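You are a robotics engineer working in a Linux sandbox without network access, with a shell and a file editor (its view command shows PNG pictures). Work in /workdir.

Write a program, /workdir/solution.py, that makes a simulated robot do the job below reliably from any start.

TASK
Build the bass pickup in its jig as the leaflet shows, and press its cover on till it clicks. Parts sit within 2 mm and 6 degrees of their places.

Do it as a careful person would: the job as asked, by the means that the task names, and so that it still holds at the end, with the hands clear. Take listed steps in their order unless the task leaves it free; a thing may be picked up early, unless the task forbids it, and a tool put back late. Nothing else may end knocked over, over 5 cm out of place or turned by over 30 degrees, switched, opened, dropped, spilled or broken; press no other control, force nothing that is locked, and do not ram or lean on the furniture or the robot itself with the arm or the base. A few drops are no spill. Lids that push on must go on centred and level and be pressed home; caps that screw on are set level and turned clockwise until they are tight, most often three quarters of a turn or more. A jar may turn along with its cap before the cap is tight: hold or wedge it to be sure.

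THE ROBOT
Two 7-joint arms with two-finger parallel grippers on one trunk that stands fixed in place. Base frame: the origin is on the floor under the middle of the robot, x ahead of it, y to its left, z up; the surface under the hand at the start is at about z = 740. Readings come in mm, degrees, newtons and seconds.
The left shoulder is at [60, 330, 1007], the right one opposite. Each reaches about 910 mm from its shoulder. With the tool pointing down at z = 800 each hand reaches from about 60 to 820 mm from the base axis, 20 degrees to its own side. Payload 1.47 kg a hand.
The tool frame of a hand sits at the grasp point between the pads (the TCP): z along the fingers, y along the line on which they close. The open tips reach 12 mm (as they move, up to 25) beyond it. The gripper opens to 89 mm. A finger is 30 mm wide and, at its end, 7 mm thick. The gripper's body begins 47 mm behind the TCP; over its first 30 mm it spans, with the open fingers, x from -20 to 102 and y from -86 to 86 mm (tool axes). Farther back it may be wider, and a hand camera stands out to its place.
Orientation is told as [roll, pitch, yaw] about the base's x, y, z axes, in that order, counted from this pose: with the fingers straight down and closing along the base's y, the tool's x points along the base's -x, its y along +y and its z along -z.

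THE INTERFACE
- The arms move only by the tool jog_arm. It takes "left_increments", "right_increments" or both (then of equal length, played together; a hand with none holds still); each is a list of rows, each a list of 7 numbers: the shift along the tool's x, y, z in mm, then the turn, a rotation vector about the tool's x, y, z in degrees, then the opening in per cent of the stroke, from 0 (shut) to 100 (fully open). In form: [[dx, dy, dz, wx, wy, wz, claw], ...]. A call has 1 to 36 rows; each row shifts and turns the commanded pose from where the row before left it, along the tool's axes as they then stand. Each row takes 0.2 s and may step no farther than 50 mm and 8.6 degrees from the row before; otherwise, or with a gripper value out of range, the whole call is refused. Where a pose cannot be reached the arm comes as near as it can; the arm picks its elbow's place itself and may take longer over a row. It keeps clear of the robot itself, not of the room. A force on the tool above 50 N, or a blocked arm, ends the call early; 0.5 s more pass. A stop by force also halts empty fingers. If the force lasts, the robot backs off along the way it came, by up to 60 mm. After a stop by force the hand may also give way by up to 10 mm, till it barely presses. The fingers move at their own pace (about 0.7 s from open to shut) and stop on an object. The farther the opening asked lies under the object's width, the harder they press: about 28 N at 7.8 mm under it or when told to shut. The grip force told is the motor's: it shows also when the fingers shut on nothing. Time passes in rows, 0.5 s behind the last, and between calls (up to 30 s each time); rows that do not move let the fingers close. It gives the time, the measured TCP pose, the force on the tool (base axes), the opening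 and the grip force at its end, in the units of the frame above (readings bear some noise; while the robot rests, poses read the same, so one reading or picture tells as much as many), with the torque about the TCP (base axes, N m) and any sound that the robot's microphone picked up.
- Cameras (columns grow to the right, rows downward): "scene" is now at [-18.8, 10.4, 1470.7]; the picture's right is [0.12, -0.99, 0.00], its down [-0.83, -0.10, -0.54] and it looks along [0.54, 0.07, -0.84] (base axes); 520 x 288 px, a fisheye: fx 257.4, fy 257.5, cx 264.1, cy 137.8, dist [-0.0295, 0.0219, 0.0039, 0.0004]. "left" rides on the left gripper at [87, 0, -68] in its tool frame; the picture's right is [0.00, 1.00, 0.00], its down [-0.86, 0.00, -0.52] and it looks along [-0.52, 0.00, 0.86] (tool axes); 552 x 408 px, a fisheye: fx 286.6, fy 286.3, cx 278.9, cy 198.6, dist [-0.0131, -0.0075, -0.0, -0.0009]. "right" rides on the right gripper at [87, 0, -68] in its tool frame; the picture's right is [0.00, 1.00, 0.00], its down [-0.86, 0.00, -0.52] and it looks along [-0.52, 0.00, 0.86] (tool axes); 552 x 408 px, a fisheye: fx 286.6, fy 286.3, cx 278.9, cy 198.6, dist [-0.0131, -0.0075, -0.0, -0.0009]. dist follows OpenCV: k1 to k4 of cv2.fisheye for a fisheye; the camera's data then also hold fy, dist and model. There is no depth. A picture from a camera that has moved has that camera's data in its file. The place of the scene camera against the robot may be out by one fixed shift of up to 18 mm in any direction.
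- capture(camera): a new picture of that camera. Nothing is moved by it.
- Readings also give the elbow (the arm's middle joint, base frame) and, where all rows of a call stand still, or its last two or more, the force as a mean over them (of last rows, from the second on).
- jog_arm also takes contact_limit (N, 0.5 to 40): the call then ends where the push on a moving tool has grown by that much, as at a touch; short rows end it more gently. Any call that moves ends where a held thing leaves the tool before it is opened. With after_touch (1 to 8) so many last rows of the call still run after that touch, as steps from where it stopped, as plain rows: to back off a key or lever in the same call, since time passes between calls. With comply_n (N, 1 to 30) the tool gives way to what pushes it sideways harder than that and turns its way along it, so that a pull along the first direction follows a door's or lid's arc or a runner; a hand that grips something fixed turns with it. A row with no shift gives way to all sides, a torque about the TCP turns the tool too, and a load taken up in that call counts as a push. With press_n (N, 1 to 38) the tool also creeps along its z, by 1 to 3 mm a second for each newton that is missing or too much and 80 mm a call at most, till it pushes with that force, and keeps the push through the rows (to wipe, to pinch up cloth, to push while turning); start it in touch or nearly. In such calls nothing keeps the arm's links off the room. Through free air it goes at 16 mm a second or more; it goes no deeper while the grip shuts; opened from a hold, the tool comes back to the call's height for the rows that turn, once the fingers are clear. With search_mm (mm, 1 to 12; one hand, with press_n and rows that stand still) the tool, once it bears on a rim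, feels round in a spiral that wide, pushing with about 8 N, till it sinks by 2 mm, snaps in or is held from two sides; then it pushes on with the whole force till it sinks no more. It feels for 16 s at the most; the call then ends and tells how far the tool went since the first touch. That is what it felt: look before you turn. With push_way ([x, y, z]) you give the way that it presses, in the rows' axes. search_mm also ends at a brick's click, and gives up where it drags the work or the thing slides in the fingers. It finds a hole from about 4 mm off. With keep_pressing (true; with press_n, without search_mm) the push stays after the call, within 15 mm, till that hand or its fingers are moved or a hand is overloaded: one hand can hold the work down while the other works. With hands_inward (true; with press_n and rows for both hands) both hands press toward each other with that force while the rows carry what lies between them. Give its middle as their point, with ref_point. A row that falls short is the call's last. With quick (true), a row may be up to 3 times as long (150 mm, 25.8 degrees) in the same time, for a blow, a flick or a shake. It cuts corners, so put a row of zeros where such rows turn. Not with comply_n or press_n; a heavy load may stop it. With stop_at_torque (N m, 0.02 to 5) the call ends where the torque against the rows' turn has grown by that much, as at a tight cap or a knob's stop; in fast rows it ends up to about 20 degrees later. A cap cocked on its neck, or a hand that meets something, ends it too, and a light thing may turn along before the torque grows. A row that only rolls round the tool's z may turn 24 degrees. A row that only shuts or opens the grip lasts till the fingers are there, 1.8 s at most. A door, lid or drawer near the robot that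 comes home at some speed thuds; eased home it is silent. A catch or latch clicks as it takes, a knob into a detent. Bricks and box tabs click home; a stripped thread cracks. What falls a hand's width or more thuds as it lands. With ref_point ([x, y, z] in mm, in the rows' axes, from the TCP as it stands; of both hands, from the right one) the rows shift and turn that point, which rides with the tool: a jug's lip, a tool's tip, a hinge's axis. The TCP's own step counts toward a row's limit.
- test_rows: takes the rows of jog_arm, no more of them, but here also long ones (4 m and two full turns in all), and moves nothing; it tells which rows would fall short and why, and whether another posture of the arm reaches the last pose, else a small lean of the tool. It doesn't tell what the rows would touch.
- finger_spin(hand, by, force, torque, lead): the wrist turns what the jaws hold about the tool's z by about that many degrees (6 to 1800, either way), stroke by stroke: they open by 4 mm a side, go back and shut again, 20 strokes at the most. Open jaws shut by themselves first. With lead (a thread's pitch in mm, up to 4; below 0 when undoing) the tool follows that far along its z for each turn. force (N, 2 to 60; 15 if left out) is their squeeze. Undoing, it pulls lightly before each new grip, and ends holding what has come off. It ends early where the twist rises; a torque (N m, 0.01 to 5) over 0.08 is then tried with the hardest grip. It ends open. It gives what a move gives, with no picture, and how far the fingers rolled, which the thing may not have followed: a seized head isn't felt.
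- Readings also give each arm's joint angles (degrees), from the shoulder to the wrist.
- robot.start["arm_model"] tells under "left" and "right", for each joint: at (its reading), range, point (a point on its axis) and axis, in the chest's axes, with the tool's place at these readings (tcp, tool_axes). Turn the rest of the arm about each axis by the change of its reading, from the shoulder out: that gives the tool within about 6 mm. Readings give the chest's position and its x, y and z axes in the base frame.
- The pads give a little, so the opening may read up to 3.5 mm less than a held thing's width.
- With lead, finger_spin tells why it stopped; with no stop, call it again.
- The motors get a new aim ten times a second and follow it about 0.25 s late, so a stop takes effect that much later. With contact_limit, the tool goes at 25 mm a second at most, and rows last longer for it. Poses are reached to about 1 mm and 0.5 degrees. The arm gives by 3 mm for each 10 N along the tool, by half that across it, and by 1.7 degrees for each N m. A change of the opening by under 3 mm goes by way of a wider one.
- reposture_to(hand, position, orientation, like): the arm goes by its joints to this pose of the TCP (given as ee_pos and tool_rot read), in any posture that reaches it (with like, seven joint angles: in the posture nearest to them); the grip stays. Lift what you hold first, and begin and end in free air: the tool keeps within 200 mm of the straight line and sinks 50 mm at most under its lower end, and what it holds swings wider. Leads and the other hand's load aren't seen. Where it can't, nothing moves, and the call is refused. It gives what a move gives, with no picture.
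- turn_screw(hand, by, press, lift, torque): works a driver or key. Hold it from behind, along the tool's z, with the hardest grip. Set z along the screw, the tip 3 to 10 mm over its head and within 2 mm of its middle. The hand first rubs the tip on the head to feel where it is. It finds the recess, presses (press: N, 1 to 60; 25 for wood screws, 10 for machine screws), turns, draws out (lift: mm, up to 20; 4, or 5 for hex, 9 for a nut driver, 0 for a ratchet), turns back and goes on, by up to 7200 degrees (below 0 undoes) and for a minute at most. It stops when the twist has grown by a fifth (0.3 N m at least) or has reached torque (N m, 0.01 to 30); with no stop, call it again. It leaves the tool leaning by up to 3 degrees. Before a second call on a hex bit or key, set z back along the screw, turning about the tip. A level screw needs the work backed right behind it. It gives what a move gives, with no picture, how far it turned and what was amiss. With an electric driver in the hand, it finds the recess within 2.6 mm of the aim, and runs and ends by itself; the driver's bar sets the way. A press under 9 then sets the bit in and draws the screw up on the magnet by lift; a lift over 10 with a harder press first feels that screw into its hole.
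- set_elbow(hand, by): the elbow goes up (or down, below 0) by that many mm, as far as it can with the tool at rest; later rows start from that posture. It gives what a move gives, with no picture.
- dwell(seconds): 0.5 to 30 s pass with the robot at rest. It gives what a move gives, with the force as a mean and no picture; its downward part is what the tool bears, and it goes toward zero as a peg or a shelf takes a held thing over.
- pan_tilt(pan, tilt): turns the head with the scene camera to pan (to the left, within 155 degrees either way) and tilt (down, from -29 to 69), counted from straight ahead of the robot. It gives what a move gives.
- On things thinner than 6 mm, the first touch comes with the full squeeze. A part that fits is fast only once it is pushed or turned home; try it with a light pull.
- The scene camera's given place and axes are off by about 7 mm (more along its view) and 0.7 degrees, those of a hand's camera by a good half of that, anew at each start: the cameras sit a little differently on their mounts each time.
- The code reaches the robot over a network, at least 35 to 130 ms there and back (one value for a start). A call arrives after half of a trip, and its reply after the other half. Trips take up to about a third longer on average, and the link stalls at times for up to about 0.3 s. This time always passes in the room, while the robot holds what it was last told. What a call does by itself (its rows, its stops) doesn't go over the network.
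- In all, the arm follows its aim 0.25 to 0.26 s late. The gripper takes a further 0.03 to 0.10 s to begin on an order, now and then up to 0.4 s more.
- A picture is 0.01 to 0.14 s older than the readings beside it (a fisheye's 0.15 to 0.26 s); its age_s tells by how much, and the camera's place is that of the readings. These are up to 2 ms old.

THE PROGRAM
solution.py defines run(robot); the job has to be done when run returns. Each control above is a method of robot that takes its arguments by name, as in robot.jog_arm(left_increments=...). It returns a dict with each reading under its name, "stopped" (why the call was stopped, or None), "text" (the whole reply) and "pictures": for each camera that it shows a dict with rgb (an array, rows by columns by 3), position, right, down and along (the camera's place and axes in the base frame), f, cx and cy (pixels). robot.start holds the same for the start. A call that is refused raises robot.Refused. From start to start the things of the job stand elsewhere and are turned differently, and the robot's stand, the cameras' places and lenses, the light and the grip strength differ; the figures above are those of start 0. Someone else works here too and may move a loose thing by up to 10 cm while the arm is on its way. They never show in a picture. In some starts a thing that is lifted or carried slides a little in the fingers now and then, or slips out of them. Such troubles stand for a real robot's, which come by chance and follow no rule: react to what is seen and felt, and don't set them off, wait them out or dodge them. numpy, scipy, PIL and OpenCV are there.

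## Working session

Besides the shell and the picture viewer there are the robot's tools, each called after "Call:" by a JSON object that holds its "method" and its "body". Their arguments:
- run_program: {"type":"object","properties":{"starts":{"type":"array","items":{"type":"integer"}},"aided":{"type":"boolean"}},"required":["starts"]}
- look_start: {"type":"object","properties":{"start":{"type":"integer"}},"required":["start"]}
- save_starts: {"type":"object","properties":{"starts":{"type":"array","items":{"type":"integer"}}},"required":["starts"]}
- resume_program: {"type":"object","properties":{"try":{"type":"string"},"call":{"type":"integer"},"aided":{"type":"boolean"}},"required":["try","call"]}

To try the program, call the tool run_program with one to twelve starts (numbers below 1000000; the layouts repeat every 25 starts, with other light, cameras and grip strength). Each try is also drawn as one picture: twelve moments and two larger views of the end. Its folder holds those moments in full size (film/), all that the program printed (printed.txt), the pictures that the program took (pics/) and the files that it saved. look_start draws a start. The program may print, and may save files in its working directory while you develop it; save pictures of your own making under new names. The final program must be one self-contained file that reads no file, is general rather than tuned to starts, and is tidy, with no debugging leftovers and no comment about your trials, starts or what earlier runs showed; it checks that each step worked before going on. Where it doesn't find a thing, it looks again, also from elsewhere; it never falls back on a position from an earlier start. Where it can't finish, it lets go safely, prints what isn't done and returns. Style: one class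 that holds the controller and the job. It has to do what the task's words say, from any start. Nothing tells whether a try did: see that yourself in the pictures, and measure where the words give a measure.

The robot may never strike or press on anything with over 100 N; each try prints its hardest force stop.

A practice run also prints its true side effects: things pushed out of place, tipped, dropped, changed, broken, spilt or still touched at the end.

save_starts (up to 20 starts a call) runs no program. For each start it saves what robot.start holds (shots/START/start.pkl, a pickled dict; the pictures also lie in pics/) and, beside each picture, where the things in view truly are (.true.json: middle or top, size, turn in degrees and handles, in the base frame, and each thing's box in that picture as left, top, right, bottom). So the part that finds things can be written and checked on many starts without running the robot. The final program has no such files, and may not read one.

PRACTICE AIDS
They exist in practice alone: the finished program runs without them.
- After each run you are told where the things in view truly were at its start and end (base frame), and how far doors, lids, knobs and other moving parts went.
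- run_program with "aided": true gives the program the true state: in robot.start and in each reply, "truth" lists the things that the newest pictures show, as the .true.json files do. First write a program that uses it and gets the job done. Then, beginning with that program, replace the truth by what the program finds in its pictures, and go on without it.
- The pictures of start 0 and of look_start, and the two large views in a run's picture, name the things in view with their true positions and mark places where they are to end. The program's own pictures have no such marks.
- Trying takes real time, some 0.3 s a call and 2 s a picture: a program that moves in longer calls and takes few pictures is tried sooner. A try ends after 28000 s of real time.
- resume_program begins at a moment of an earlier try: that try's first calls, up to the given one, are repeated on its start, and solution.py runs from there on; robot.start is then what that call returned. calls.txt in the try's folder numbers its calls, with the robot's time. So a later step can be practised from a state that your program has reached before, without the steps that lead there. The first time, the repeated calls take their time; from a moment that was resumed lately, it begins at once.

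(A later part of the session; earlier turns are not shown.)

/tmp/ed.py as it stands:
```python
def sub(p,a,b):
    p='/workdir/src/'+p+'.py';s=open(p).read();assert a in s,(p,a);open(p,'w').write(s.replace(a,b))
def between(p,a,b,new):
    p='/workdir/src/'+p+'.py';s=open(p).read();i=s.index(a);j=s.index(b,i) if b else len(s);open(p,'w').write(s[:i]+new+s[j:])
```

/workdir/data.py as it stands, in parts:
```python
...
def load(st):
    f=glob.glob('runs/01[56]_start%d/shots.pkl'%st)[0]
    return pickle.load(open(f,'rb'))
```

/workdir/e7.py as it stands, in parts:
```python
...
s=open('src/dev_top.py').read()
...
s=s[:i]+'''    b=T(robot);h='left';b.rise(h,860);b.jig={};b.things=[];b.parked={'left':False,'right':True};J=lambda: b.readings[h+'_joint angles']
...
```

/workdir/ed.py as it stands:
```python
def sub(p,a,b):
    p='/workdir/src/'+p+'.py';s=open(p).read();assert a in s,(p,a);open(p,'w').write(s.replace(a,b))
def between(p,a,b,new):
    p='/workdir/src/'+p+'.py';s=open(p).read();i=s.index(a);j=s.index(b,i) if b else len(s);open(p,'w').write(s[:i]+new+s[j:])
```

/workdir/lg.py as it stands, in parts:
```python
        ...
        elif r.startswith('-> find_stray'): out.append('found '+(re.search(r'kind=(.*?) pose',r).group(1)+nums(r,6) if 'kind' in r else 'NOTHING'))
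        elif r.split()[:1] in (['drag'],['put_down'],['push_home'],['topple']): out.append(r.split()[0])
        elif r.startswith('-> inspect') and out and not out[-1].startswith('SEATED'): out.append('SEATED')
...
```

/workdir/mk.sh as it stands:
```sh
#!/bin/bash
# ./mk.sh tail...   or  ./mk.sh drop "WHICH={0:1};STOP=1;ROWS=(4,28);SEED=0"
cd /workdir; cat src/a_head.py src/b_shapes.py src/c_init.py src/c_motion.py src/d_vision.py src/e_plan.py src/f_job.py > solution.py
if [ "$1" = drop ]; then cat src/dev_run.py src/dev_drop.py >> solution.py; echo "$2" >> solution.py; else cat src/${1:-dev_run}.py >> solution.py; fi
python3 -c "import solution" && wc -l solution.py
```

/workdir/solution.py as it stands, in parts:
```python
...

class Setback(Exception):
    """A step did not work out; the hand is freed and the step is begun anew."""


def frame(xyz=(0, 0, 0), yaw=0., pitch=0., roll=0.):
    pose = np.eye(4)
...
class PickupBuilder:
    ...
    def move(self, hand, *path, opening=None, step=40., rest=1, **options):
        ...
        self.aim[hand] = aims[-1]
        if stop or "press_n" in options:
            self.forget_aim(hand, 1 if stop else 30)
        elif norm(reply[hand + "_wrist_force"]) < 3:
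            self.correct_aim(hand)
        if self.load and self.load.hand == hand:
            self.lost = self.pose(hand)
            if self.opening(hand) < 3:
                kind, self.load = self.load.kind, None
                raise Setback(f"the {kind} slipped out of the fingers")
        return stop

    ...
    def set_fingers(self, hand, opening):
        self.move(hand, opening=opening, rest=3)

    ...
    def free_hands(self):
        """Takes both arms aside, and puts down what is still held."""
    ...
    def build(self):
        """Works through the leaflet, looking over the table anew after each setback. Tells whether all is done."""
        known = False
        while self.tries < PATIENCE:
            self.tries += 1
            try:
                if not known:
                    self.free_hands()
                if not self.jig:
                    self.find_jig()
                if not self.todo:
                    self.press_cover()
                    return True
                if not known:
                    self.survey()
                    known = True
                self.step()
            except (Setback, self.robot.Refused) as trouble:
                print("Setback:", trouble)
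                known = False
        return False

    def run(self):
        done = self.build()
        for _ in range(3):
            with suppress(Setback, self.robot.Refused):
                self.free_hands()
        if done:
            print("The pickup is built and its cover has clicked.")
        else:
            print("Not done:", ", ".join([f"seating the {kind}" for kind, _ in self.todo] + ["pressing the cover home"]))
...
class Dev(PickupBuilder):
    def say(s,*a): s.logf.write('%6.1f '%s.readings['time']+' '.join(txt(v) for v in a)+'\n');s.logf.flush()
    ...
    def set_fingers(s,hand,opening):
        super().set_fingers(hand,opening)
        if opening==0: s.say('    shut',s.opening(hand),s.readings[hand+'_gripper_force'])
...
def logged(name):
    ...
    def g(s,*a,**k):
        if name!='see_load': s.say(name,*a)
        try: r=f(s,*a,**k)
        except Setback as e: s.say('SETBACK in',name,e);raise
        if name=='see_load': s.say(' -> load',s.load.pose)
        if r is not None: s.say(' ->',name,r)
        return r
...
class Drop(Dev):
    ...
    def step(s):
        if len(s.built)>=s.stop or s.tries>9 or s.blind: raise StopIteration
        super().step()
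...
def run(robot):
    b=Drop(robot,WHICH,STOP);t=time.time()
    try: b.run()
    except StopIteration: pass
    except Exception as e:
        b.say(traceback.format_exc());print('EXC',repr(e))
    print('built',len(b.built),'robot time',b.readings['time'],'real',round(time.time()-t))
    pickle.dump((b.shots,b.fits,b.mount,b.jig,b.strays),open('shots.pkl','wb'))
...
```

Call:
{"method": "run_program", "body": {"starts": [125,126,127,128,129,130,131,132,133,134], "aided": true}}

```text
start 125: the program ran to its end; ended at 974 s after 578 calls; force stops 0; side effects: none; picture: runs/038_start125/film.png
truly, at the start (base frame, mm): pickup baseplate middle [588.0, 239.0, 750.0], turned -102.0 degrees; ferrite bar middle [541.0, 103.0, 757.0], turned -96.0 degrees; wound coil middle [603.0, 36.0, 746.0], turned -95.0 degrees; wound coil middle [699.0, 322.0, 746.0], turned 147.0 degrees; pole piece middle [491.0, 215.0, 752.0], turned 129.0 degrees; pole piece middle [683.0, 192.0, 752.0], turned 156.0 degrees; pole piece middle [575.0, -75.0, 752.0], turned 37.0 degrees; pole piece middle [759.0, 116.0, 752.0], turned -86.0 degrees; pole piece middle [503.0, -90.0, 752.0], turned 81.0 degrees; pole piece middle [670.0, 261.0, 752.0], turned 5.0 degrees; pole piece middle [558.0, -3.0, 752.0], turned 38.0 degrees; pole piece middle [592.0, 159.0, 752.0], turned 64.0 degrees; pickup cover middle [531.0, -176.0, 750.0], turned 173.0 degrees; magnet rest middle [541.0, 103.0, 747.0], turned -96.0 degrees
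truly, at the end (base frame, mm): pickup baseplate middle [675.0, 60.0, 769.0], turned 90.0 degrees; wound coil middle [664.0, 60.0, 773.0], turned -90.0 degrees; wound coil middle [687.0, 60.0, 773.0], turned 90.0 degrees; pole piece middle [491.0, 215.0, 752.0], turned 129.0 degrees; pole piece middle [683.0, 192.0, 752.0], turned 156.0 degrees; pole piece middle [575.0, -75.0, 752.0], turned 37.0 degrees; pole piece middle [759.0, 116.0, 752.0], turned -86.0 degrees; pole piece middle [503.0, -90.0, 752.0], turned 81.0 degrees; pole piece middle [670.0, 261.0, 752.0], turned 5.0 degrees; pole piece middle [558.0, -3.0, 752.0], turned 38.0 degrees; pole piece middle [592.0, 159.0, 752.0], turned 64.0 degrees; pickup cover middle [531.0, -176.0, 750.0], turned 173.0 degrees; magnet rest middle [541.0, 103.0, 747.0], turned -97.0 degrees; pole holder middle [685.0, -130.0, 747.0], turned -90.0 degrees; leaflet middle [923.0, 93.0, 873.0], turned -84.0 degrees
Setback: the baseplate slipped out of the fingers
Setback: the bar slipped out of the fingers
Setback: the coil slipped out of the fingers
Setback: the coil slipped out of the fingers
built 4 robot time 974.0 real 1625

start 126: the program ran to its end; ended at 1046 s after 597 calls; force stops 0; side effects: none; picture: runs/038_start126/film.png
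truly, at the start (base frame, mm): pickup baseplate middle [536.0, 199.0, 750.0], turned -108.0 degrees; ferrite bar middle [515.0, -15.0, 757.0], turned -90.0 degrees; wound coil middle [599.0, 104.0, 746.0], turned 18.0 degrees; wound coil middle [702.0, 105.0, 746.0], turned -91.0 degrees; pole piece middle [691.0, -394.0, 752.0], turned -159.0 degrees; pole piece middle [726.0, -375.0, 752.0], turned -150.0 degrees; pole piece middle [766.0, -276.0, 752.0], turned 74.0 degrees; pole piece middle [606.0, -268.0, 752.0], turned -78.0 degrees; pole piece middle [600.0, 43.0, 752.0], turned 117.0 degrees; pole piece middle [766.0, -186.0, 752.0], turned -128.0 degrees; pole piece middle [747.0, -72.0, 752.0], turned -82.0 degrees; pole piece middle [505.0, -360.0, 752.0], turned -45.0 degrees; pickup cover middle [515.0, -147.0, 750.0], turned -14.0 degrees; magnet rest middle [515.0, -15.0, 747.0], turned -90.0 degrees; pole holder middle [685.0, -230.0, 747.0], turned -90.0 degrees
truly, at the end (base frame, mm): pickup baseplate middle [675.0, -40.0, 769.0], turned -90.0 degrees; ferrite bar middle [675.0, -40.0, 764.0], turned -90.0 degrees; wound coil middle [687.0, -40.0, 773.0], turned 90.0 degrees; wound coil middle [664.0, -39.0, 773.0], turned -90.0 degrees; pole piece middle [691.0, -394.0, 752.0], turned -159.0 degrees; pole piece middle [726.0, -375.0, 752.0], turned -150.0 degrees; pole piece middle [766.0, -276.0, 752.0], turned 74.0 degrees; pole piece middle [606.0, -268.0, 752.0], turned -78.0 degrees; pole piece middle [600.0, 43.0, 752.0], turned 117.0 degrees; pole piece middle [766.0, -186.0, 752.0], turned -128.0 degrees; pole piece middle [747.0, -72.0, 752.0], turned -82.0 degrees; pole piece middle [505.0, -360.0, 752.0], turned -45.0 degrees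; pickup cover middle [515.0, -147.0, 750.0], turned -14.0 degrees; magnet rest middle [515.0, -15.0, 747.0], turned -90.0 degrees; pole holder middle [685.0, -230.0, 747.0], turned -90.0 degrees; leaflet middle [940.0, -86.0, 873.0], turned -78.0 degrees
Setback: the baseplate slipped out of the fingers
Setback: the bar slipped out of the fingers
Setback: the coil slipped out of the fingers
Setback: the coil slipped out of the fingers
built 4 robot time 1046.1 real 1706

start 127: the program ran to its end; ended at 983 s after 577 calls; force stops 0; side effects: none; picture: runs/038_start127/film.png
truly, at the start (base frame, mm): pickup baseplate middle [446.0, 224.0, 751.0], turned -139.0 degrees; ferrite bar middle [459.0, 71.0, 757.0], turned -105.0 degrees; wound coil middle [621.0, 312.0, 746.0], turned 33.0 degrees; wound coil middle [636.0, 205.0, 746.0], turned 55.0 degrees; pole piece middle [509.0, -152.0, 752.0], turned -92.0 degrees; pole piece middle [420.0, -23.0, 752.0], turned 12.0 degrees; pole piece middle [642.0, -77.0, 752.0], turned 169.0 degrees; pole piece middle [675.0, 88.0, 752.0], turned 153.0 degrees; pole piece middle [366.0, 147.0, 752.0], turned -79.0 degrees; pole piece middle [749.0, -172.0, 752.0], turned -42.0 degrees; pole piece middle [457.0, -48.0, 752.0], turned 25.0 degrees; pole piece middle [616.0, -239.0, 752.0], turned 37.0 degrees; pickup cover middle [415.0, -166.0, 750.0], turned -46.0 degrees; pole holder middle [585.0, -130.0, 747.0], turned -90.0 degrees; magnet rest middle [459.0, 71.0, 747.0], turned -105.0 degrees
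truly, at the end (base frame, mm): pickup baseplate middle [575.0, 60.0, 769.0], turned 90.0 degrees; ferrite bar middle [575.0, 60.0, 764.0], turned -90.0 degrees; wound coil middle [564.0, 59.0, 773.0], turned -89.0 degrees; wound coil middle [587.0, 60.0, 773.0], turned -90.0 degrees; pole piece middle [509.0, -152.0, 752.0], turned -92.0 degrees; pole piece middle [420.0, -23.0, 752.0], turned 12.0 degrees; pole piece middle [642.0, -77.0, 752.0], turned 169.0 degrees; pole piece middle [710.0, 80.0, 745.0], turned -64.0 degrees; pole piece middle [366.0, 147.0, 752.0], turned -79.0 degrees; pole piece middle [457.0, -48.0, 752.0], turned 25.0 degrees; pole piece middle [616.0, -239.0, 752.0], turned 37.0 degrees; pickup cover middle [415.0, -166.0, 750.0], turned -46.0 degrees; magnet rest middle [459.0, 71.0, 747.0], turned -105.0 degrees; pole holder middle [585.0, -130.0, 747.0], turned -90.0 degrees; leaflet middle [836.0, 94.0, 873.0], turned -97.0 degrees
Setback: the baseplate slipped out of the fingers
Setback: the bar slipped out of the fingers
Setback: the coil slipped out of the fingers
Setback: the coil slipped out of the fingers
built 4 robot time 983.0 real 1568

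start 128: the program ran to its end; ended at 1198 s after 690 calls; force stops 0; side effects: none; picture: runs/038_start128/film.png
truly, at the start (base frame, mm): pickup baseplate middle [518.0, 202.0, 750.0], turned 65.0 degrees; ferrite bar middle [441.0, 34.0, 757.0], turned -95.0 degrees; wound coil middle [661.0, 234.0, 746.0], turned 36.0 degrees; wound coil middle [651.0, 141.0, 746.0], turned 168.0 degrees; pole piece middle [506.0, 6.0, 752.0], turned 168.0 degrees; pole piece middle [474.0, -198.0, 752.0], turned 3.0 degrees; pole piece middle [582.0, -362.0, 752.0], turned -102.0 degrees; pole piece middle [697.0, -75.0, 752.0], turned -63.0 degrees; pole piece middle [569.0, -188.0, 752.0], turned -179.0 degrees; pole piece middle [543.0, 122.0, 752.0], turned 62.0 degrees; pole piece middle [524.0, -185.0, 752.0], turned -74.0 degrees; pole piece middle [681.0, 24.0, 752.0], turned -37.0 degrees; pickup cover middle [502.0, -103.0, 750.0], turned -126.0 degrees; pole holder middle [635.0, -180.0, 747.0], turned -90.0 degrees; magnet rest middle [441.0, 34.0, 747.0], turned -95.0 degrees; tuning machine middle [705.0, -624.0, 758.0], turned -90.0 degrees
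truly, at the end (base frame, mm): pickup baseplate middle [625.0, 10.0, 769.0], turned -90.0 degrees; wound coil middle [614.0, 9.0, 773.0], turned -90.0 degrees; wound coil middle [637.0, 9.0, 773.0], turned -90.0 degrees; pole piece middle [506.0, 6.0, 752.0], turned 168.0 degrees; pole piece middle [474.0, -198.0, 752.0], turned 3.0 degrees; pole piece middle [582.0, -362.0, 752.0], turned -102.0 degrees; pole piece middle [697.0, -75.0, 752.0], turned -63.0 degrees; pole piece middle [569.0, -188.0, 752.0], turned -179.0 degrees; pole piece middle [543.0, 122.0, 752.0], turned 62.0 degrees; pole piece middle [524.0, -185.0, 752.0], turned -74.0 degrees; pole piece middle [723.0, 43.0, 745.0], turned -85.0 degrees; pickup cover middle [502.0, -103.0, 750.0], turned -126.0 degrees; magnet rest middle [441.0, 34.0, 747.0], turned -95.0 degrees; pole holder middle [635.0, -180.0, 747.0], turned -90.0 degrees; leaflet middle [885.0, 14.0, 873.0], turned -89.0 degrees
Setback: the baseplate slipped out of the fingers
Setback: the bar slipped out of the fingers
Setback: the coil slipped out of the fingers
Setback: the coil slipped out of the fingers
built 4 robot time 1197.7 real 1915

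start 129: the program ran to its end; ended at 1066 s after 634 calls; force stops 0; side effects: none; picture: runs/038_start129/film.png
truly, at the start (base frame, mm): pickup baseplate middle [508.0, 157.0, 751.0], turned -170.0 degrees; ferrite bar middle [517.0, -23.0, 757.0], turned -96.0 degrees; wound coil middle [617.0, 221.0, 746.0], turned 131.0 degrees; wound coil middle [740.0, 186.0, 746.0], turned -146.0 degrees; pole piece middle [587.0, 18.0, 752.0], turned 63.0 degrees; pole piece middle [592.0, 111.0, 752.0], turned -75.0 degrees; pole piece middle [602.0, -303.0, 752.0], turned -123.0 degrees; pole piece middle [632.0, -303.0, 752.0], turned 95.0 degrees; pole piece middle [496.0, 67.0, 752.0], turned 124.0 degrees; pole piece middle [582.0, -264.0, 752.0], turned 27.0 degrees; pole piece middle [521.0, -222.0, 752.0], turned -114.0 degrees; pole piece middle [451.0, -79.0, 752.0], turned 68.0 degrees; pickup cover middle [570.0, -142.0, 750.0], turned -143.0 degrees; magnet rest middle [517.0, -23.0, 747.0], turned -96.0 degrees; pole holder middle [685.0, -180.0, 747.0], turned -90.0 degrees
truly, at the end (base frame, mm): pickup baseplate middle [675.0, 10.0, 769.0], turned 90.0 degrees; wound coil middle [687.0, 10.0, 773.0], turned 90.0 degrees; wound coil middle [664.0, 11.0, 773.0], turned 90.0 degrees; pole piece middle [587.0, 18.0, 752.0], turned 63.0 degrees; pole piece middle [593.0, 111.0, 752.0], turned -75.0 degrees; pole piece middle [602.0, -303.0, 752.0], turned -123.0 degrees; pole piece middle [632.0, -303.0, 752.0], turned 95.0 degrees; pole piece middle [496.0, 67.0, 752.0], turned 124.0 degrees; pole piece middle [582.0, -264.0, 752.0], turned 27.0 degrees; pole piece middle [521.0, -222.0, 752.0], turned -114.0 degrees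; pole piece middle [451.0, -79.0, 752.0], turned 68.0 degrees; pickup cover middle [570.0, -142.0, 750.0], turned -143.0 degrees; magnet rest middle [517.0, -23.0, 747.0], turned -96.0 degrees; pole holder middle [685.0, -180.0, 747.0], turned -90.0 degrees; leaflet middle [939.0, -4.0, 873.0], turned -77.0 degrees
Setback: the baseplate slipped out of the fingers
Setback: the bar slipped out of the fingers
Setback: the coil slipped out of the fingers
Setback: the coil slipped out of the fingers
Setback: the coil is no longer where it was
built 4 robot time 1065.8 real 1899

start 130: the program ran to its end; ended at 289 s after 174 calls; force stops 0; side effects: bp base on the floor; picture: runs/038_start130/film.png
truly, at the start (base frame, mm): pickup baseplate middle [461.0, 280.0, 750.0], turned 66.0 degrees; ferrite bar middle [464.0, 36.0, 757.0], turned -89.0 degrees; wound coil middle [546.0, 7.0, 746.0], turned 101.0 degrees; wound coil middle [515.0, 171.0, 746.0], turned 153.0 degrees; pole piece middle [551.0, -90.0, 752.0], turned 75.0 degrees; pole piece middle [444.0, -73.0, 752.0], turned -171.0 degrees; pole piece middle [531.0, -118.0, 752.0], turned -20.0 degrees; pole piece middle [615.0, -241.0, 752.0], turned -62.0 degrees; pole piece middle [505.0, 115.0, 752.0], turned 55.0 degrees; pole piece middle [742.0, -193.0, 752.0], turned 35.0 degrees; pole piece middle [706.0, -99.0, 752.0], turned 30.0 degrees; pole piece middle [670.0, -227.0, 752.0], turned 21.0 degrees; pickup cover middle [542.0, -229.0, 750.0], turned -93.0 degrees; pole holder middle [635.0, -130.0, 747.0], turned -90.0 degrees; magnet rest middle [464.0, 36.0, 747.0], turned -89.0 degrees
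truly, at the end (base frame, mm): pickup baseplate middle [790.0, 1157.0, 11.0], turned 107.0 degrees; ferrite bar middle [464.0, 36.0, 757.0], turned -89.0 degrees; wound coil middle [546.0, 7.0, 746.0], turned 101.0 degrees; wound coil middle [515.0, 171.0, 746.0], turned 153.0 degrees; pole piece middle [551.0, -90.0, 752.0], turned 75.0 degrees; pole piece middle [444.0, -73.0, 752.0], turned -171.0 degrees; pole piece middle [531.0, -118.0, 752.0], turned -20.0 degrees; pole piece middle [615.0, -241.0, 752.0], turned -62.0 degrees; pole piece middle [505.0, 115.0, 752.0], turned 55.0 degrees; pole piece middle [670.0, -227.0, 752.0], turned 21.0 degrees; pickup cover middle [542.0, -229.0, 750.0], turned -93.0 degrees; magnet rest middle [464.0, 36.0, 747.0], turned -89.0 degrees; pole holder middle [635.0, -130.0, 747.0], turned -90.0 degrees; leaflet middle [894.0, 13.0, 873.0], turned -91.0 degrees; tuning machine middle [705.0, -574.0, 758.0], turned -90.0 degrees
Setback: the baseplate slipped out of the fingers
built 0 robot time 289.1 real 604

start 131: the program ran to its end; ended at 1001 s after 580 calls; force stops 0; side effects: none; picture: runs/038_start131/film.png
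truly, at the start (base frame, mm): pickup baseplate middle [615.0, 139.0, 751.0], turned -7.0 degrees; ferrite bar middle [508.0, 78.0, 757.0], turned -109.0 degrees; wound coil middle [433.0, -33.0, 746.0], turned 90.0 degrees; wound coil middle [478.0, 182.0, 746.0], turned -157.0 degrees; pole piece middle [732.0, -7.0, 752.0], turned -39.0 degrees; pole piece middle [728.0, -163.0, 752.0], turned -136.0 degrees; pole piece middle [741.0, -55.0, 752.0], turned -85.0 degrees; pole piece middle [541.0, -60.0, 752.0], turned -109.0 degrees; pole piece middle [733.0, 31.0, 752.0], turned -101.0 degrees; pole piece middle [738.0, -117.0, 752.0], turned -11.0 degrees; pole piece middle [740.0, -316.0, 752.0], turned -132.0 degrees; pickup cover middle [520.0, -129.0, 750.0], turned -158.0 degrees; magnet rest middle [508.0, 78.0, 747.0], turned -109.0 degrees; pole holder middle [635.0, -180.0, 747.0], turned -90.0 degrees
truly, at the end (base frame, mm): pickup baseplate middle [625.0, 10.0, 769.0], turned -90.0 degrees; wound coil middle [636.0, 10.0, 773.0], turned 90.0 degrees; wound coil middle [613.0, 9.0, 773.0], turned -90.0 degrees; pole piece middle [732.0, -7.0, 752.0], turned -39.0 degrees; pole piece middle [728.0, -163.0, 752.0], turned -136.0 degrees; pole piece middle [741.0, -55.0, 752.0], turned -85.0 degrees; pole piece middle [541.0, -60.0, 752.0], turned -109.0 degrees; pole piece middle [733.0, 31.0, 752.0], turned -101.0 degrees; pole piece middle [738.0, -117.0, 752.0], turned -11.0 degrees; pole piece middle [676.0, 39.0, 752.0], turned 25.0 degrees; pickup cover middle [520.0, -129.0, 750.0], turned -158.0 degrees; magnet rest middle [508.0, 78.0, 747.0], turned -109.0 degrees; pole holder middle [635.0, -180.0, 747.0], turned -90.0 degrees;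 leaflet middle [875.0, -61.0, 873.0], turned -92.0 degrees
Setback: the baseplate slipped out of the fingers
Setback: the bar slipped out of the fingers
Setback: the coil is no longer where it was
Setback: the coil slipped out of the fingers
Setback: the coil slipped out of the fingers
built 4 robot time 1000.8 real 1893

start 132: the program ran to its end; ended at 885 s after 528 calls; force stops 0; side effects: none; picture: runs/038_start132/film.png
truly, at the start (base frame, mm): pickup baseplate middle [421.0, 377.0, 750.0], turned 120.0 degrees; ferrite bar middle [471.0, 85.0, 757.0], turned -83.0 degrees; wound coil middle [536.0, 277.0, 746.0], turned 161.0 degrees; wound coil middle [455.0, 222.0, 746.0], turned 100.0 degrees; pole piece middle [469.0, -29.0, 752.0], turned 4.0 degrees; pole piece middle [547.0, 23.0, 752.0], turned -122.0 degrees; pole piece middle [662.0, -146.0, 752.0], turned -28.0 degrees; pole piece middle [641.0, -230.0, 752.0], turned 33.0 degrees; pole piece middle [624.0, 95.0, 752.0], turned -132.0 degrees; pole piece middle [502.0, -120.0, 752.0], turned 23.0 degrees; pole piece middle [399.0, 36.0, 752.0], turned -151.0 degrees; pole piece middle [661.0, -38.0, 752.0], turned -101.0 degrees; pickup cover middle [428.0, -178.0, 750.0], turned 84.0 degrees; pole holder middle [585.0, -80.0, 747.0], turned -90.0 degrees; leaflet middle [802.0, 101.0, 873.0], turned -94.0 degrees; magnet rest middle [471.0, 85.0, 747.0], turned -83.0 degrees
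truly, at the end (base frame, mm): pickup baseplate middle [575.0, 111.0, 769.0], turned 90.0 degrees; ferrite bar middle [575.0, 111.0, 764.0], turned -90.0 degrees; wound coil middle [563.0, 111.0, 773.0], turned 90.0 degrees; wound coil middle [586.0, 110.0, 773.0], turned 91.0 degrees; pole piece middle [469.0, -29.0, 752.0], turned 4.0 degrees; pole piece middle [547.0, 23.0, 752.0], turned -122.0 degrees; pole piece middle [662.0, -146.0, 752.0], turned -28.0 degrees; pole piece middle [641.0, -230.0, 752.0], turned 33.0 degrees; pole piece middle [624.0, 95.0, 752.0], turned -132.0 degrees; pole piece middle [502.0, -120.0, 752.0], turned 23.0 degrees; pole piece middle [399.0, 36.0, 752.0], turned -151.0 degrees; pole piece middle [661.0, -38.0, 752.0], turned -101.0 degrees; pickup cover middle [428.0, -178.0, 750.0], turned 84.0 degrees; magnet rest middle [471.0, 85.0, 747.0], turned -83.0 degrees; pole holder middle [585.0, -80.0, 747.0], turned -90.0 degrees; leaflet middle [802.0, 101.0, 873.0], turned -94.0 degrees
Setback: the baseplate slipped out of the fingers
Setback: the bar slipped out of the fingers
Setback: the coil slipped out of the fingers
Setback: the coil slipped out of the fingers
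built 4 robot time 885.2 real 1410

start 133: the program ran to its end; ended at 933 s after 525 calls; force stops 0; side effects: none; picture: runs/038_start133/film.png
truly, at the start (base frame, mm): pickup baseplate middle [555.0, 264.0, 750.0], turned -83.0 degrees; ferrite bar middle [535.0, -11.0, 757.0], turned -63.0 degrees; wound coil middle [649.0, 157.0, 746.0], turned 67.0 degrees; wound coil middle [501.0, 129.0, 746.0], turned -83.0 degrees; pole piece middle [548.0, -309.0, 752.0], turned -95.0 degrees; pole piece middle [607.0, -107.0, 752.0], turned 53.0 degrees; pole piece middle [464.0, -25.0, 752.0], turned 9.0 degrees; pole piece middle [562.0, 62.0, 752.0], turned 9.0 degrees; pole piece middle [753.0, -120.0, 752.0], turned 107.0 degrees; pole piece middle [764.0, 128.0, 752.0], turned 9.0 degrees; pole piece middle [556.0, 105.0, 752.0], turned 79.0 degrees; pole piece middle [669.0, -329.0, 752.0], turned -74.0 degrees; pickup cover middle [519.0, -158.0, 750.0], turned -92.0 degrees; magnet rest middle [535.0, -11.0, 747.0], turned -63.0 degrees; pole holder middle [685.0, -180.0, 747.0], turned -90.0 degrees
truly, at the end (base frame, mm): pickup baseplate middle [675.0, 10.0, 769.0], turned -90.0 degrees; ferrite bar middle [675.0, 9.0, 764.0], turned -90.0 degrees; wound coil middle [687.0, 10.0, 773.0], turned -90.0 degrees; wound coil middle [663.0, 10.0, 773.0], turned -90.0 degrees; pole piece middle [548.0, -309.0, 752.0], turned -95.0 degrees; pole piece middle [607.0, -107.0, 752.0], turned 53.0 degrees; pole piece middle [464.0, -25.0, 752.0], turned 9.0 degrees; pole piece middle [562.0, 62.0, 752.0], turned 9.0 degrees; pole piece middle [753.0, -120.0, 752.0], turned 107.0 degrees; pole piece middle [764.0, 128.0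, 752.0], turned 9.0 degrees; pole piece middle [556.0, 105.0, 752.0], turned 79.0 degrees; pole piece middle [669.0, -329.0, 752.0], turned -74.0 degrees; pickup cover middle [519.0, -158.0, 750.0], turned -92.0 degrees; magnet rest middle [535.0, -11.0, 747.0], turned -63.0 degrees; pole holder middle [685.0, -180.0, 747.0], turned -90.0 degrees; leaflet middle [921.0, -81.0, 873.0], turned -87.0 degrees
Setback: the baseplate slipped out of the fingers
Setback: the bar slipped out of the fingers
Setback: the coil slipped out of the fingers
Setback: the coil slipped out of the fingers
built 4 robot time 933.0 real 1604

start 134: the program ran to its end; ended at 1024 s after 607 calls; force stops 0; side effects: none; picture: runs/038_start134/film.png
truly, at the start (base frame, mm): pickup baseplate middle [763.0, 191.0, 751.0], turned 95.0 degrees; ferrite bar middle [541.0, 116.0, 757.0], turned -88.0 degrees; wound coil middle [552.0, 224.0, 746.0], turned -63.0 degrees; wound coil middle [678.0, 324.0, 746.0], turned 13.0 degrees; pole piece middle [616.0, -40.0, 752.0], turned -25.0 degrees; pole piece middle [698.0, -210.0, 752.0], turned 152.0 degrees; pole piece middle [577.0, -125.0, 752.0], turned -109.0 degrees; pole piece middle [476.0, 66.0, 752.0], turned -150.0 degrees; pole piece middle [527.0, -106.0, 752.0], turned -122.0 degrees; pole piece middle [595.0, 97.0, 752.0], turned -7.0 degrees; pole piece middle [613.0, 62.0, 752.0], turned -104.0 degrees; pickup cover middle [518.0, -13.0, 750.0], turned 110.0 degrees; pole holder middle [685.0, -80.0, 747.0], turned -90.0 degrees; magnet rest middle [541.0, 116.0, 747.0], turned -88.0 degrees
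truly, at the end (base frame, mm): pickup baseplate middle [675.0, 110.0, 769.0], turned -90.0 degrees; wound coil middle [687.0, 110.0, 773.0], turned -90.0 degrees; wound coil middle [664.0, 111.0, 773.0], turned -90.0 degrees; pole piece middle [616.0, -40.0, 752.0], turned -25.0 degrees; pole piece middle [577.0, -125.0, 752.0], turned -109.0 degrees; pole piece middle [476.0, 66.0, 752.0], turned -150.0 degrees; pole piece middle [737.0, 99.0, 752.0], turned 177.0 degrees; pole piece middle [527.0, -106.0, 752.0], turned -122.0 degrees; pole piece middle [595.0, 97.0, 752.0], turned -7.0 degrees; pole piece middle [613.0, 62.0, 752.0], turned -104.0 degrees; pickup cover middle [518.0, -13.0, 750.0], turned 110.0 degrees; magnet rest middle [541.0, 116.0, 747.0], turned -88.0 degrees; pole holder middle [685.0, -80.0, 747.0], turned -90.0 degrees; leaflet middle [917.0, 127.0, 873.0], turned -92.0 degrees
Setback: the baseplate is no longer where it was
Setback: the baseplate slipped out of the fingers
Setback: the bar slipped out of the fingers
Setback: the coil slipped out of the fingers
Setback: the coil slipped out of the fingers
built 4 robot time 1023.5 real 1545
```

```bash
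cd /workdir; python3 lg.py 038 | sed 's/new [a-z]*([^)]*) found/found/g; s/push_home/ph/g; s/SEATED/OK/g' | tr '\n' ' ' | sed 's/== /\n/g; s/   */ /g' | cut -c1-430; echo; grep -A8 'insert' runs/038_start130/log.txt | cut -c1-220 | head -12
```

```text
038_start125 153 DROP baseplate found baseplate(647,121,763,0,0,148) OK 366 DROP bar found bar(675,60,761,0,0,90) ph OK 567 DROP coil new coil(698,266,746,151,0) drag new coil(690,301,746,151,0) OK drag new coil(584,66,746,-95,0) 807 DROP coil found coil(664,60,769,0,0,90) ph OK 
038_start126 159 DROP baseplate found baseplate(673,-40,760,3,0,91) ph OK 366 DROP bar found bar(675,-41,760,0,0,90) ph OK 574 DROP coil found fallen coil(673,-36,766,0,0,92) put_down new coil(525,100,746,1,0) OK 864 DROP coil found coil(674,-4,780,1,0,90) OK 
038_start127 151 DROP baseplate found baseplate(531,117,763,0,0,135) OK 363 DROP bar found bar(575,60,762,0,0,90) ph OK new piece(709,81,745,-64,90) 562 DROP coil new coil(634,206,747,55,0) OK drag new coil(660,113,746,-105,0) 811 DROP coil found coil(563,61,769,0,0,90) ph OK 
038_start128 152 DROP baseplate found baseplate(573,105,764,0,-2,165) OK 366 DROP bar found bar(626,8,762,1,2,91) ph OK new piece(699,36,745,-88,90) 585 DROP coil found fallen coil(679,1,740,0,0,95) drag new coil(704,42,751,95,90) new piece(722,43,745,-85,90) found fallen coil(703,46,740,0,0,95) put_down new coil(485,159,746,-91,0) OK 1075 DROP coil new coil(654,154,746,17,0) OK 
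038_start129 148 DROP baseplate new basep(573,88,751,123,0) drag new basep(538,89,751,123,0) OK 323 DROP bar found bar(675,12,762,0,-3,91) ph OK 591 DROP coil found fallen coil(653,163,740,0,0,127) put_down new coil(509,138,746,134,0) OK drag new coil(683,131,746,122,0) 933 DROP coil new coil(694,205,746,127,0) 986 !the coil is no longer where it was OK 
038_start130 158 DROP baseplate found NOTHING 
038_start131 149 DROP baseplate found baseplate(627,102,756,18,11,149) OK 372 DROP bar found bar(627,11,763,0,1,90) ph OK new coil(409,-98,746,90,0) 561 !the coil is no longer where it was 625 DROP coil found coil(635,9,767,2,0,90) ph OK new coil(580,10,768,-90,180) 821 DROP coil found coil(580,10,762,0,0,89) new coil(613,9,773,-90,180) OK 
038_start132 152 DROP baseplate new basep(454,321,751,111,0) OK 260 DROP bar found bar(574,110,762,0,0,90) ph OK 468 DROP coil found coil(586,110,769,0,0,90) ph OK new coil(556,211,759,123,20) 667 DROP coil found coil(557,209,754,10,17,123) OK 
038_start133 151 DROP baseplate found baseplate(675,12,761,0,-2,91) OK 366 DROP bar found bar(675,10,763,0,0,90) ph OK 572 DROP coil found coil(638,39,763,0,0,92) OK 784 !the coil slipped out of the fingers found coil(649,156,741,0,0,67) OK 
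038_start134 drag new basep(792,316,750,98,0) 203 !the baseplate is no longer where it was drag new basep(753,385,750,97,0) 345 DROP baseplate new basep(715,253,751,7,0) OK 455 DROP bar found bar(675,110,761,0,0,90) ph OK 656 DROP coil found coil(686,110,768,1,0,90) ph OK new coil(622,112,768,-94,180) 844 DROP coil found coil(622,112,763,0,0,86) new coil(664,111,773,-90,180) OK 

 150.8 insert [0. 0. 0. 0. 0. 0.]
 158.0   ~~ SLID baseplate [-28.99  -1.01  14.8 ] [569.00, 137.00, 772.00] tilt 11 open 53.40 jog_arm
 158.0   ~~ INJECT baseplate row 17 [586.3 113.3 804.4]
 160.4   ~~ NEW pickup baseplate [568.00, 137.00, 772.00] -38.00 13 jog_arm [586.2 112.9 812.3]
 160.4 SETBACK in insert the baseplate slipped out of the fingers
 161.9   ~~ NEW pickup baseplate [567.00, 136.00, 781.00] -38.00 17 jog_arm [586.1 112.8 820.8]
 163.3   ~~ NEW pickup baseplate [567.00, 136.00, 834.00] -38.00 18 jog_arm [586.1 112.6 874.3]
 165.2   ~~ NEW pickup baseplate [350.00, 419.00, 959.00] 16.00 18 reposture_to [379.7 420.3 999.5]
 165.2 survey
 168.1   !! jog_arm None thud [] [left, [453.30, 174.00, 914.10], 88.90]
 168.1   ~~ NEW pickup baseplate [790.00, 1157.00, 11.00] 107.00 0 jog_arm [453.3 174.  914.1]
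 198.2   find holder 1 [[ 635. -129.   90.]]
```

```bash
cd /workdir; awk '$1>535 && $1<566' runs/038_start127/log.txt | cut -c1-200 | grep -v '  find '; grep -n 'NEW pole' runs/038_start127/log.txt | cut -c1-150
```

```text
 535.5  -> slide left
 535.5  -> push_home left
 535.5 inspect left baseplate [0. 0. 0. 0. 0. 0.]
 538.4     fit H:baseplate [68] [575.08  60.   759.73  -0.1    0.25 -89.88] q 0.87 d [-0.11 -0.03  0.63 -0.13  0.3   0.16] [[575.00, 60.00], 759.00, 90.00, 0]
 538.4  -> inspect <kind=baseplate pose=[-0.11 -0.03  0.63 -0.13  0.3   0.16] astray=False>
 538.4 inspect left bar [-0.11 -0.03  2.    0.    0.    0.16]
 540.8     fit S:bar [69] [574.72  60.   761.11   0.03  -0.04 -89.74] q 0.81 d [-0.   -0.36  0.01 -0.    0.    0.14] [[574.00, 60.00], 761.00, -90.00, 0]
 540.8  -> inspect <kind=bar pose=[-0.11 -0.39  2.01 -0.    0.    0.3 ] astray=False>
 540.8 take <item=<kind=coil pose=[621.63 312.05 740.25   0.     0.    33.05] astray=False> hand=left held=[ -0.     0.    31.06 180.     0.   180.  ] pose=[621.63 312.05 771.31 180.    -0.    33.05] 
 544.6     fit T:coil [70] [621.61 312.36 740.67   0.     0.02  33.  ] q 0.83 d [ 0.15  0.26  0.42  0.    0.02 -0.06] [[621.00, 312.00], 740.00, 33.00, 0]
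 547.4     fit T:coil [71] [621.74 312.6  740.64   0.     0.02  33.02] q 0.95 d [ 0.24  0.13  0.18  0.   -0.    0.03] [[621.00, 312.00], 740.00, 33.00, 0]
 552.4     feel False at [622.5 312.  770.6] miss [ 0.76 -0.6  -1.01] F [-0.20, 0.50, -0.90]
 553.8     shut 22.00 28.40
 555.2 insert [-0.14 11.47  8.    0.    0.    0.16]
 562.0   ~~ SLID coil [-37.6  -95.35  55.93] [679.00, 120.00, 746.00] tilt 0 open 27.40 jog_arm
 562.0   ~~ NEW pole piece [709.00, 81.00, 745.00] -64.00 90 jog_arm [588.5  71.8 826.2]
 562.0   ~~ INJECT coil row 17 [588.5  71.8 826.2]
 564.2   ~~ NEW wound coil [679.00, 120.00, 746.00] -105.00 0 jog_arm [587.5  72.  833.3]
 564.2 SETBACK in insert the coil slipped out of the fingers
108: 562.0   ~~ NEW pole piece [709.00, 81.00, 745.00] -64.00 90 jog_arm [588.5  71.8 826.2]
```

```bash
cd /workdir; python3 - <<'E'
from ed import *
sub('a_head','''

class Setback(Exception):
    """A step did not work out; the hand is freed and the step is begun anew."""
''','''Setback = RuntimeError                # a step did not work out: the hands are freed and it is begun anew
''')
sub('c_motion','''                kind, self.load = self.load.kind, None
''','''                kind, self.load = self.load.kind, None
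                self.set_fingers(hand, 12)        # lest the part is carried off by a thin edge
''')
sub('f_job','except (Setback, self.robot.Refused) as trouble:','except Exception as trouble:')
sub('f_job','with suppress(Setback, self.robot.Refused):\n                self.free_hands()','with suppress(Exception):\n                self.free_hands()')
sub('dev_run',"        except Setback as e: s.say('SETBACK in',name,e);raise","        except Setback as e: s.say('SETBACK in',name,e);raise\n        except Exception: s.say(traceback.format_exc());raise")
sub('dev_drop','raise StopIteration','raise KeyboardInterrupt');sub('dev_drop','except StopIteration','except KeyboardInterrupt')
E
./mk.sh final; awk 'length>120{print FILENAME": "FNR": "length}' src/[a-f]_*.py; python3 -m pyflakes solution.py 2>&1 | head; python3 -m pycodestyle --max-line-length=120 solution.py 2>&1 | head -5
```

```text
1330 solution.py
src/b_shapes.py: 115: 121
src/b_shapes.py: 169: 123
src/c_init.py: 21: 121
src/c_motion.py: 146: 123
src/d_vision.py: 83: 122
src/d_vision.py: 98: 123
src/d_vision.py: 132: 123
src/d_vision.py: 241: 125
src/e_plan.py: 141: 127
src/f_job.py: 45: 123
src/f_job.py: 231: 122
src/f_job.py: 336: 121
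python3.13: No module named pyflakes
python3.13: No module named pycodestyle
```

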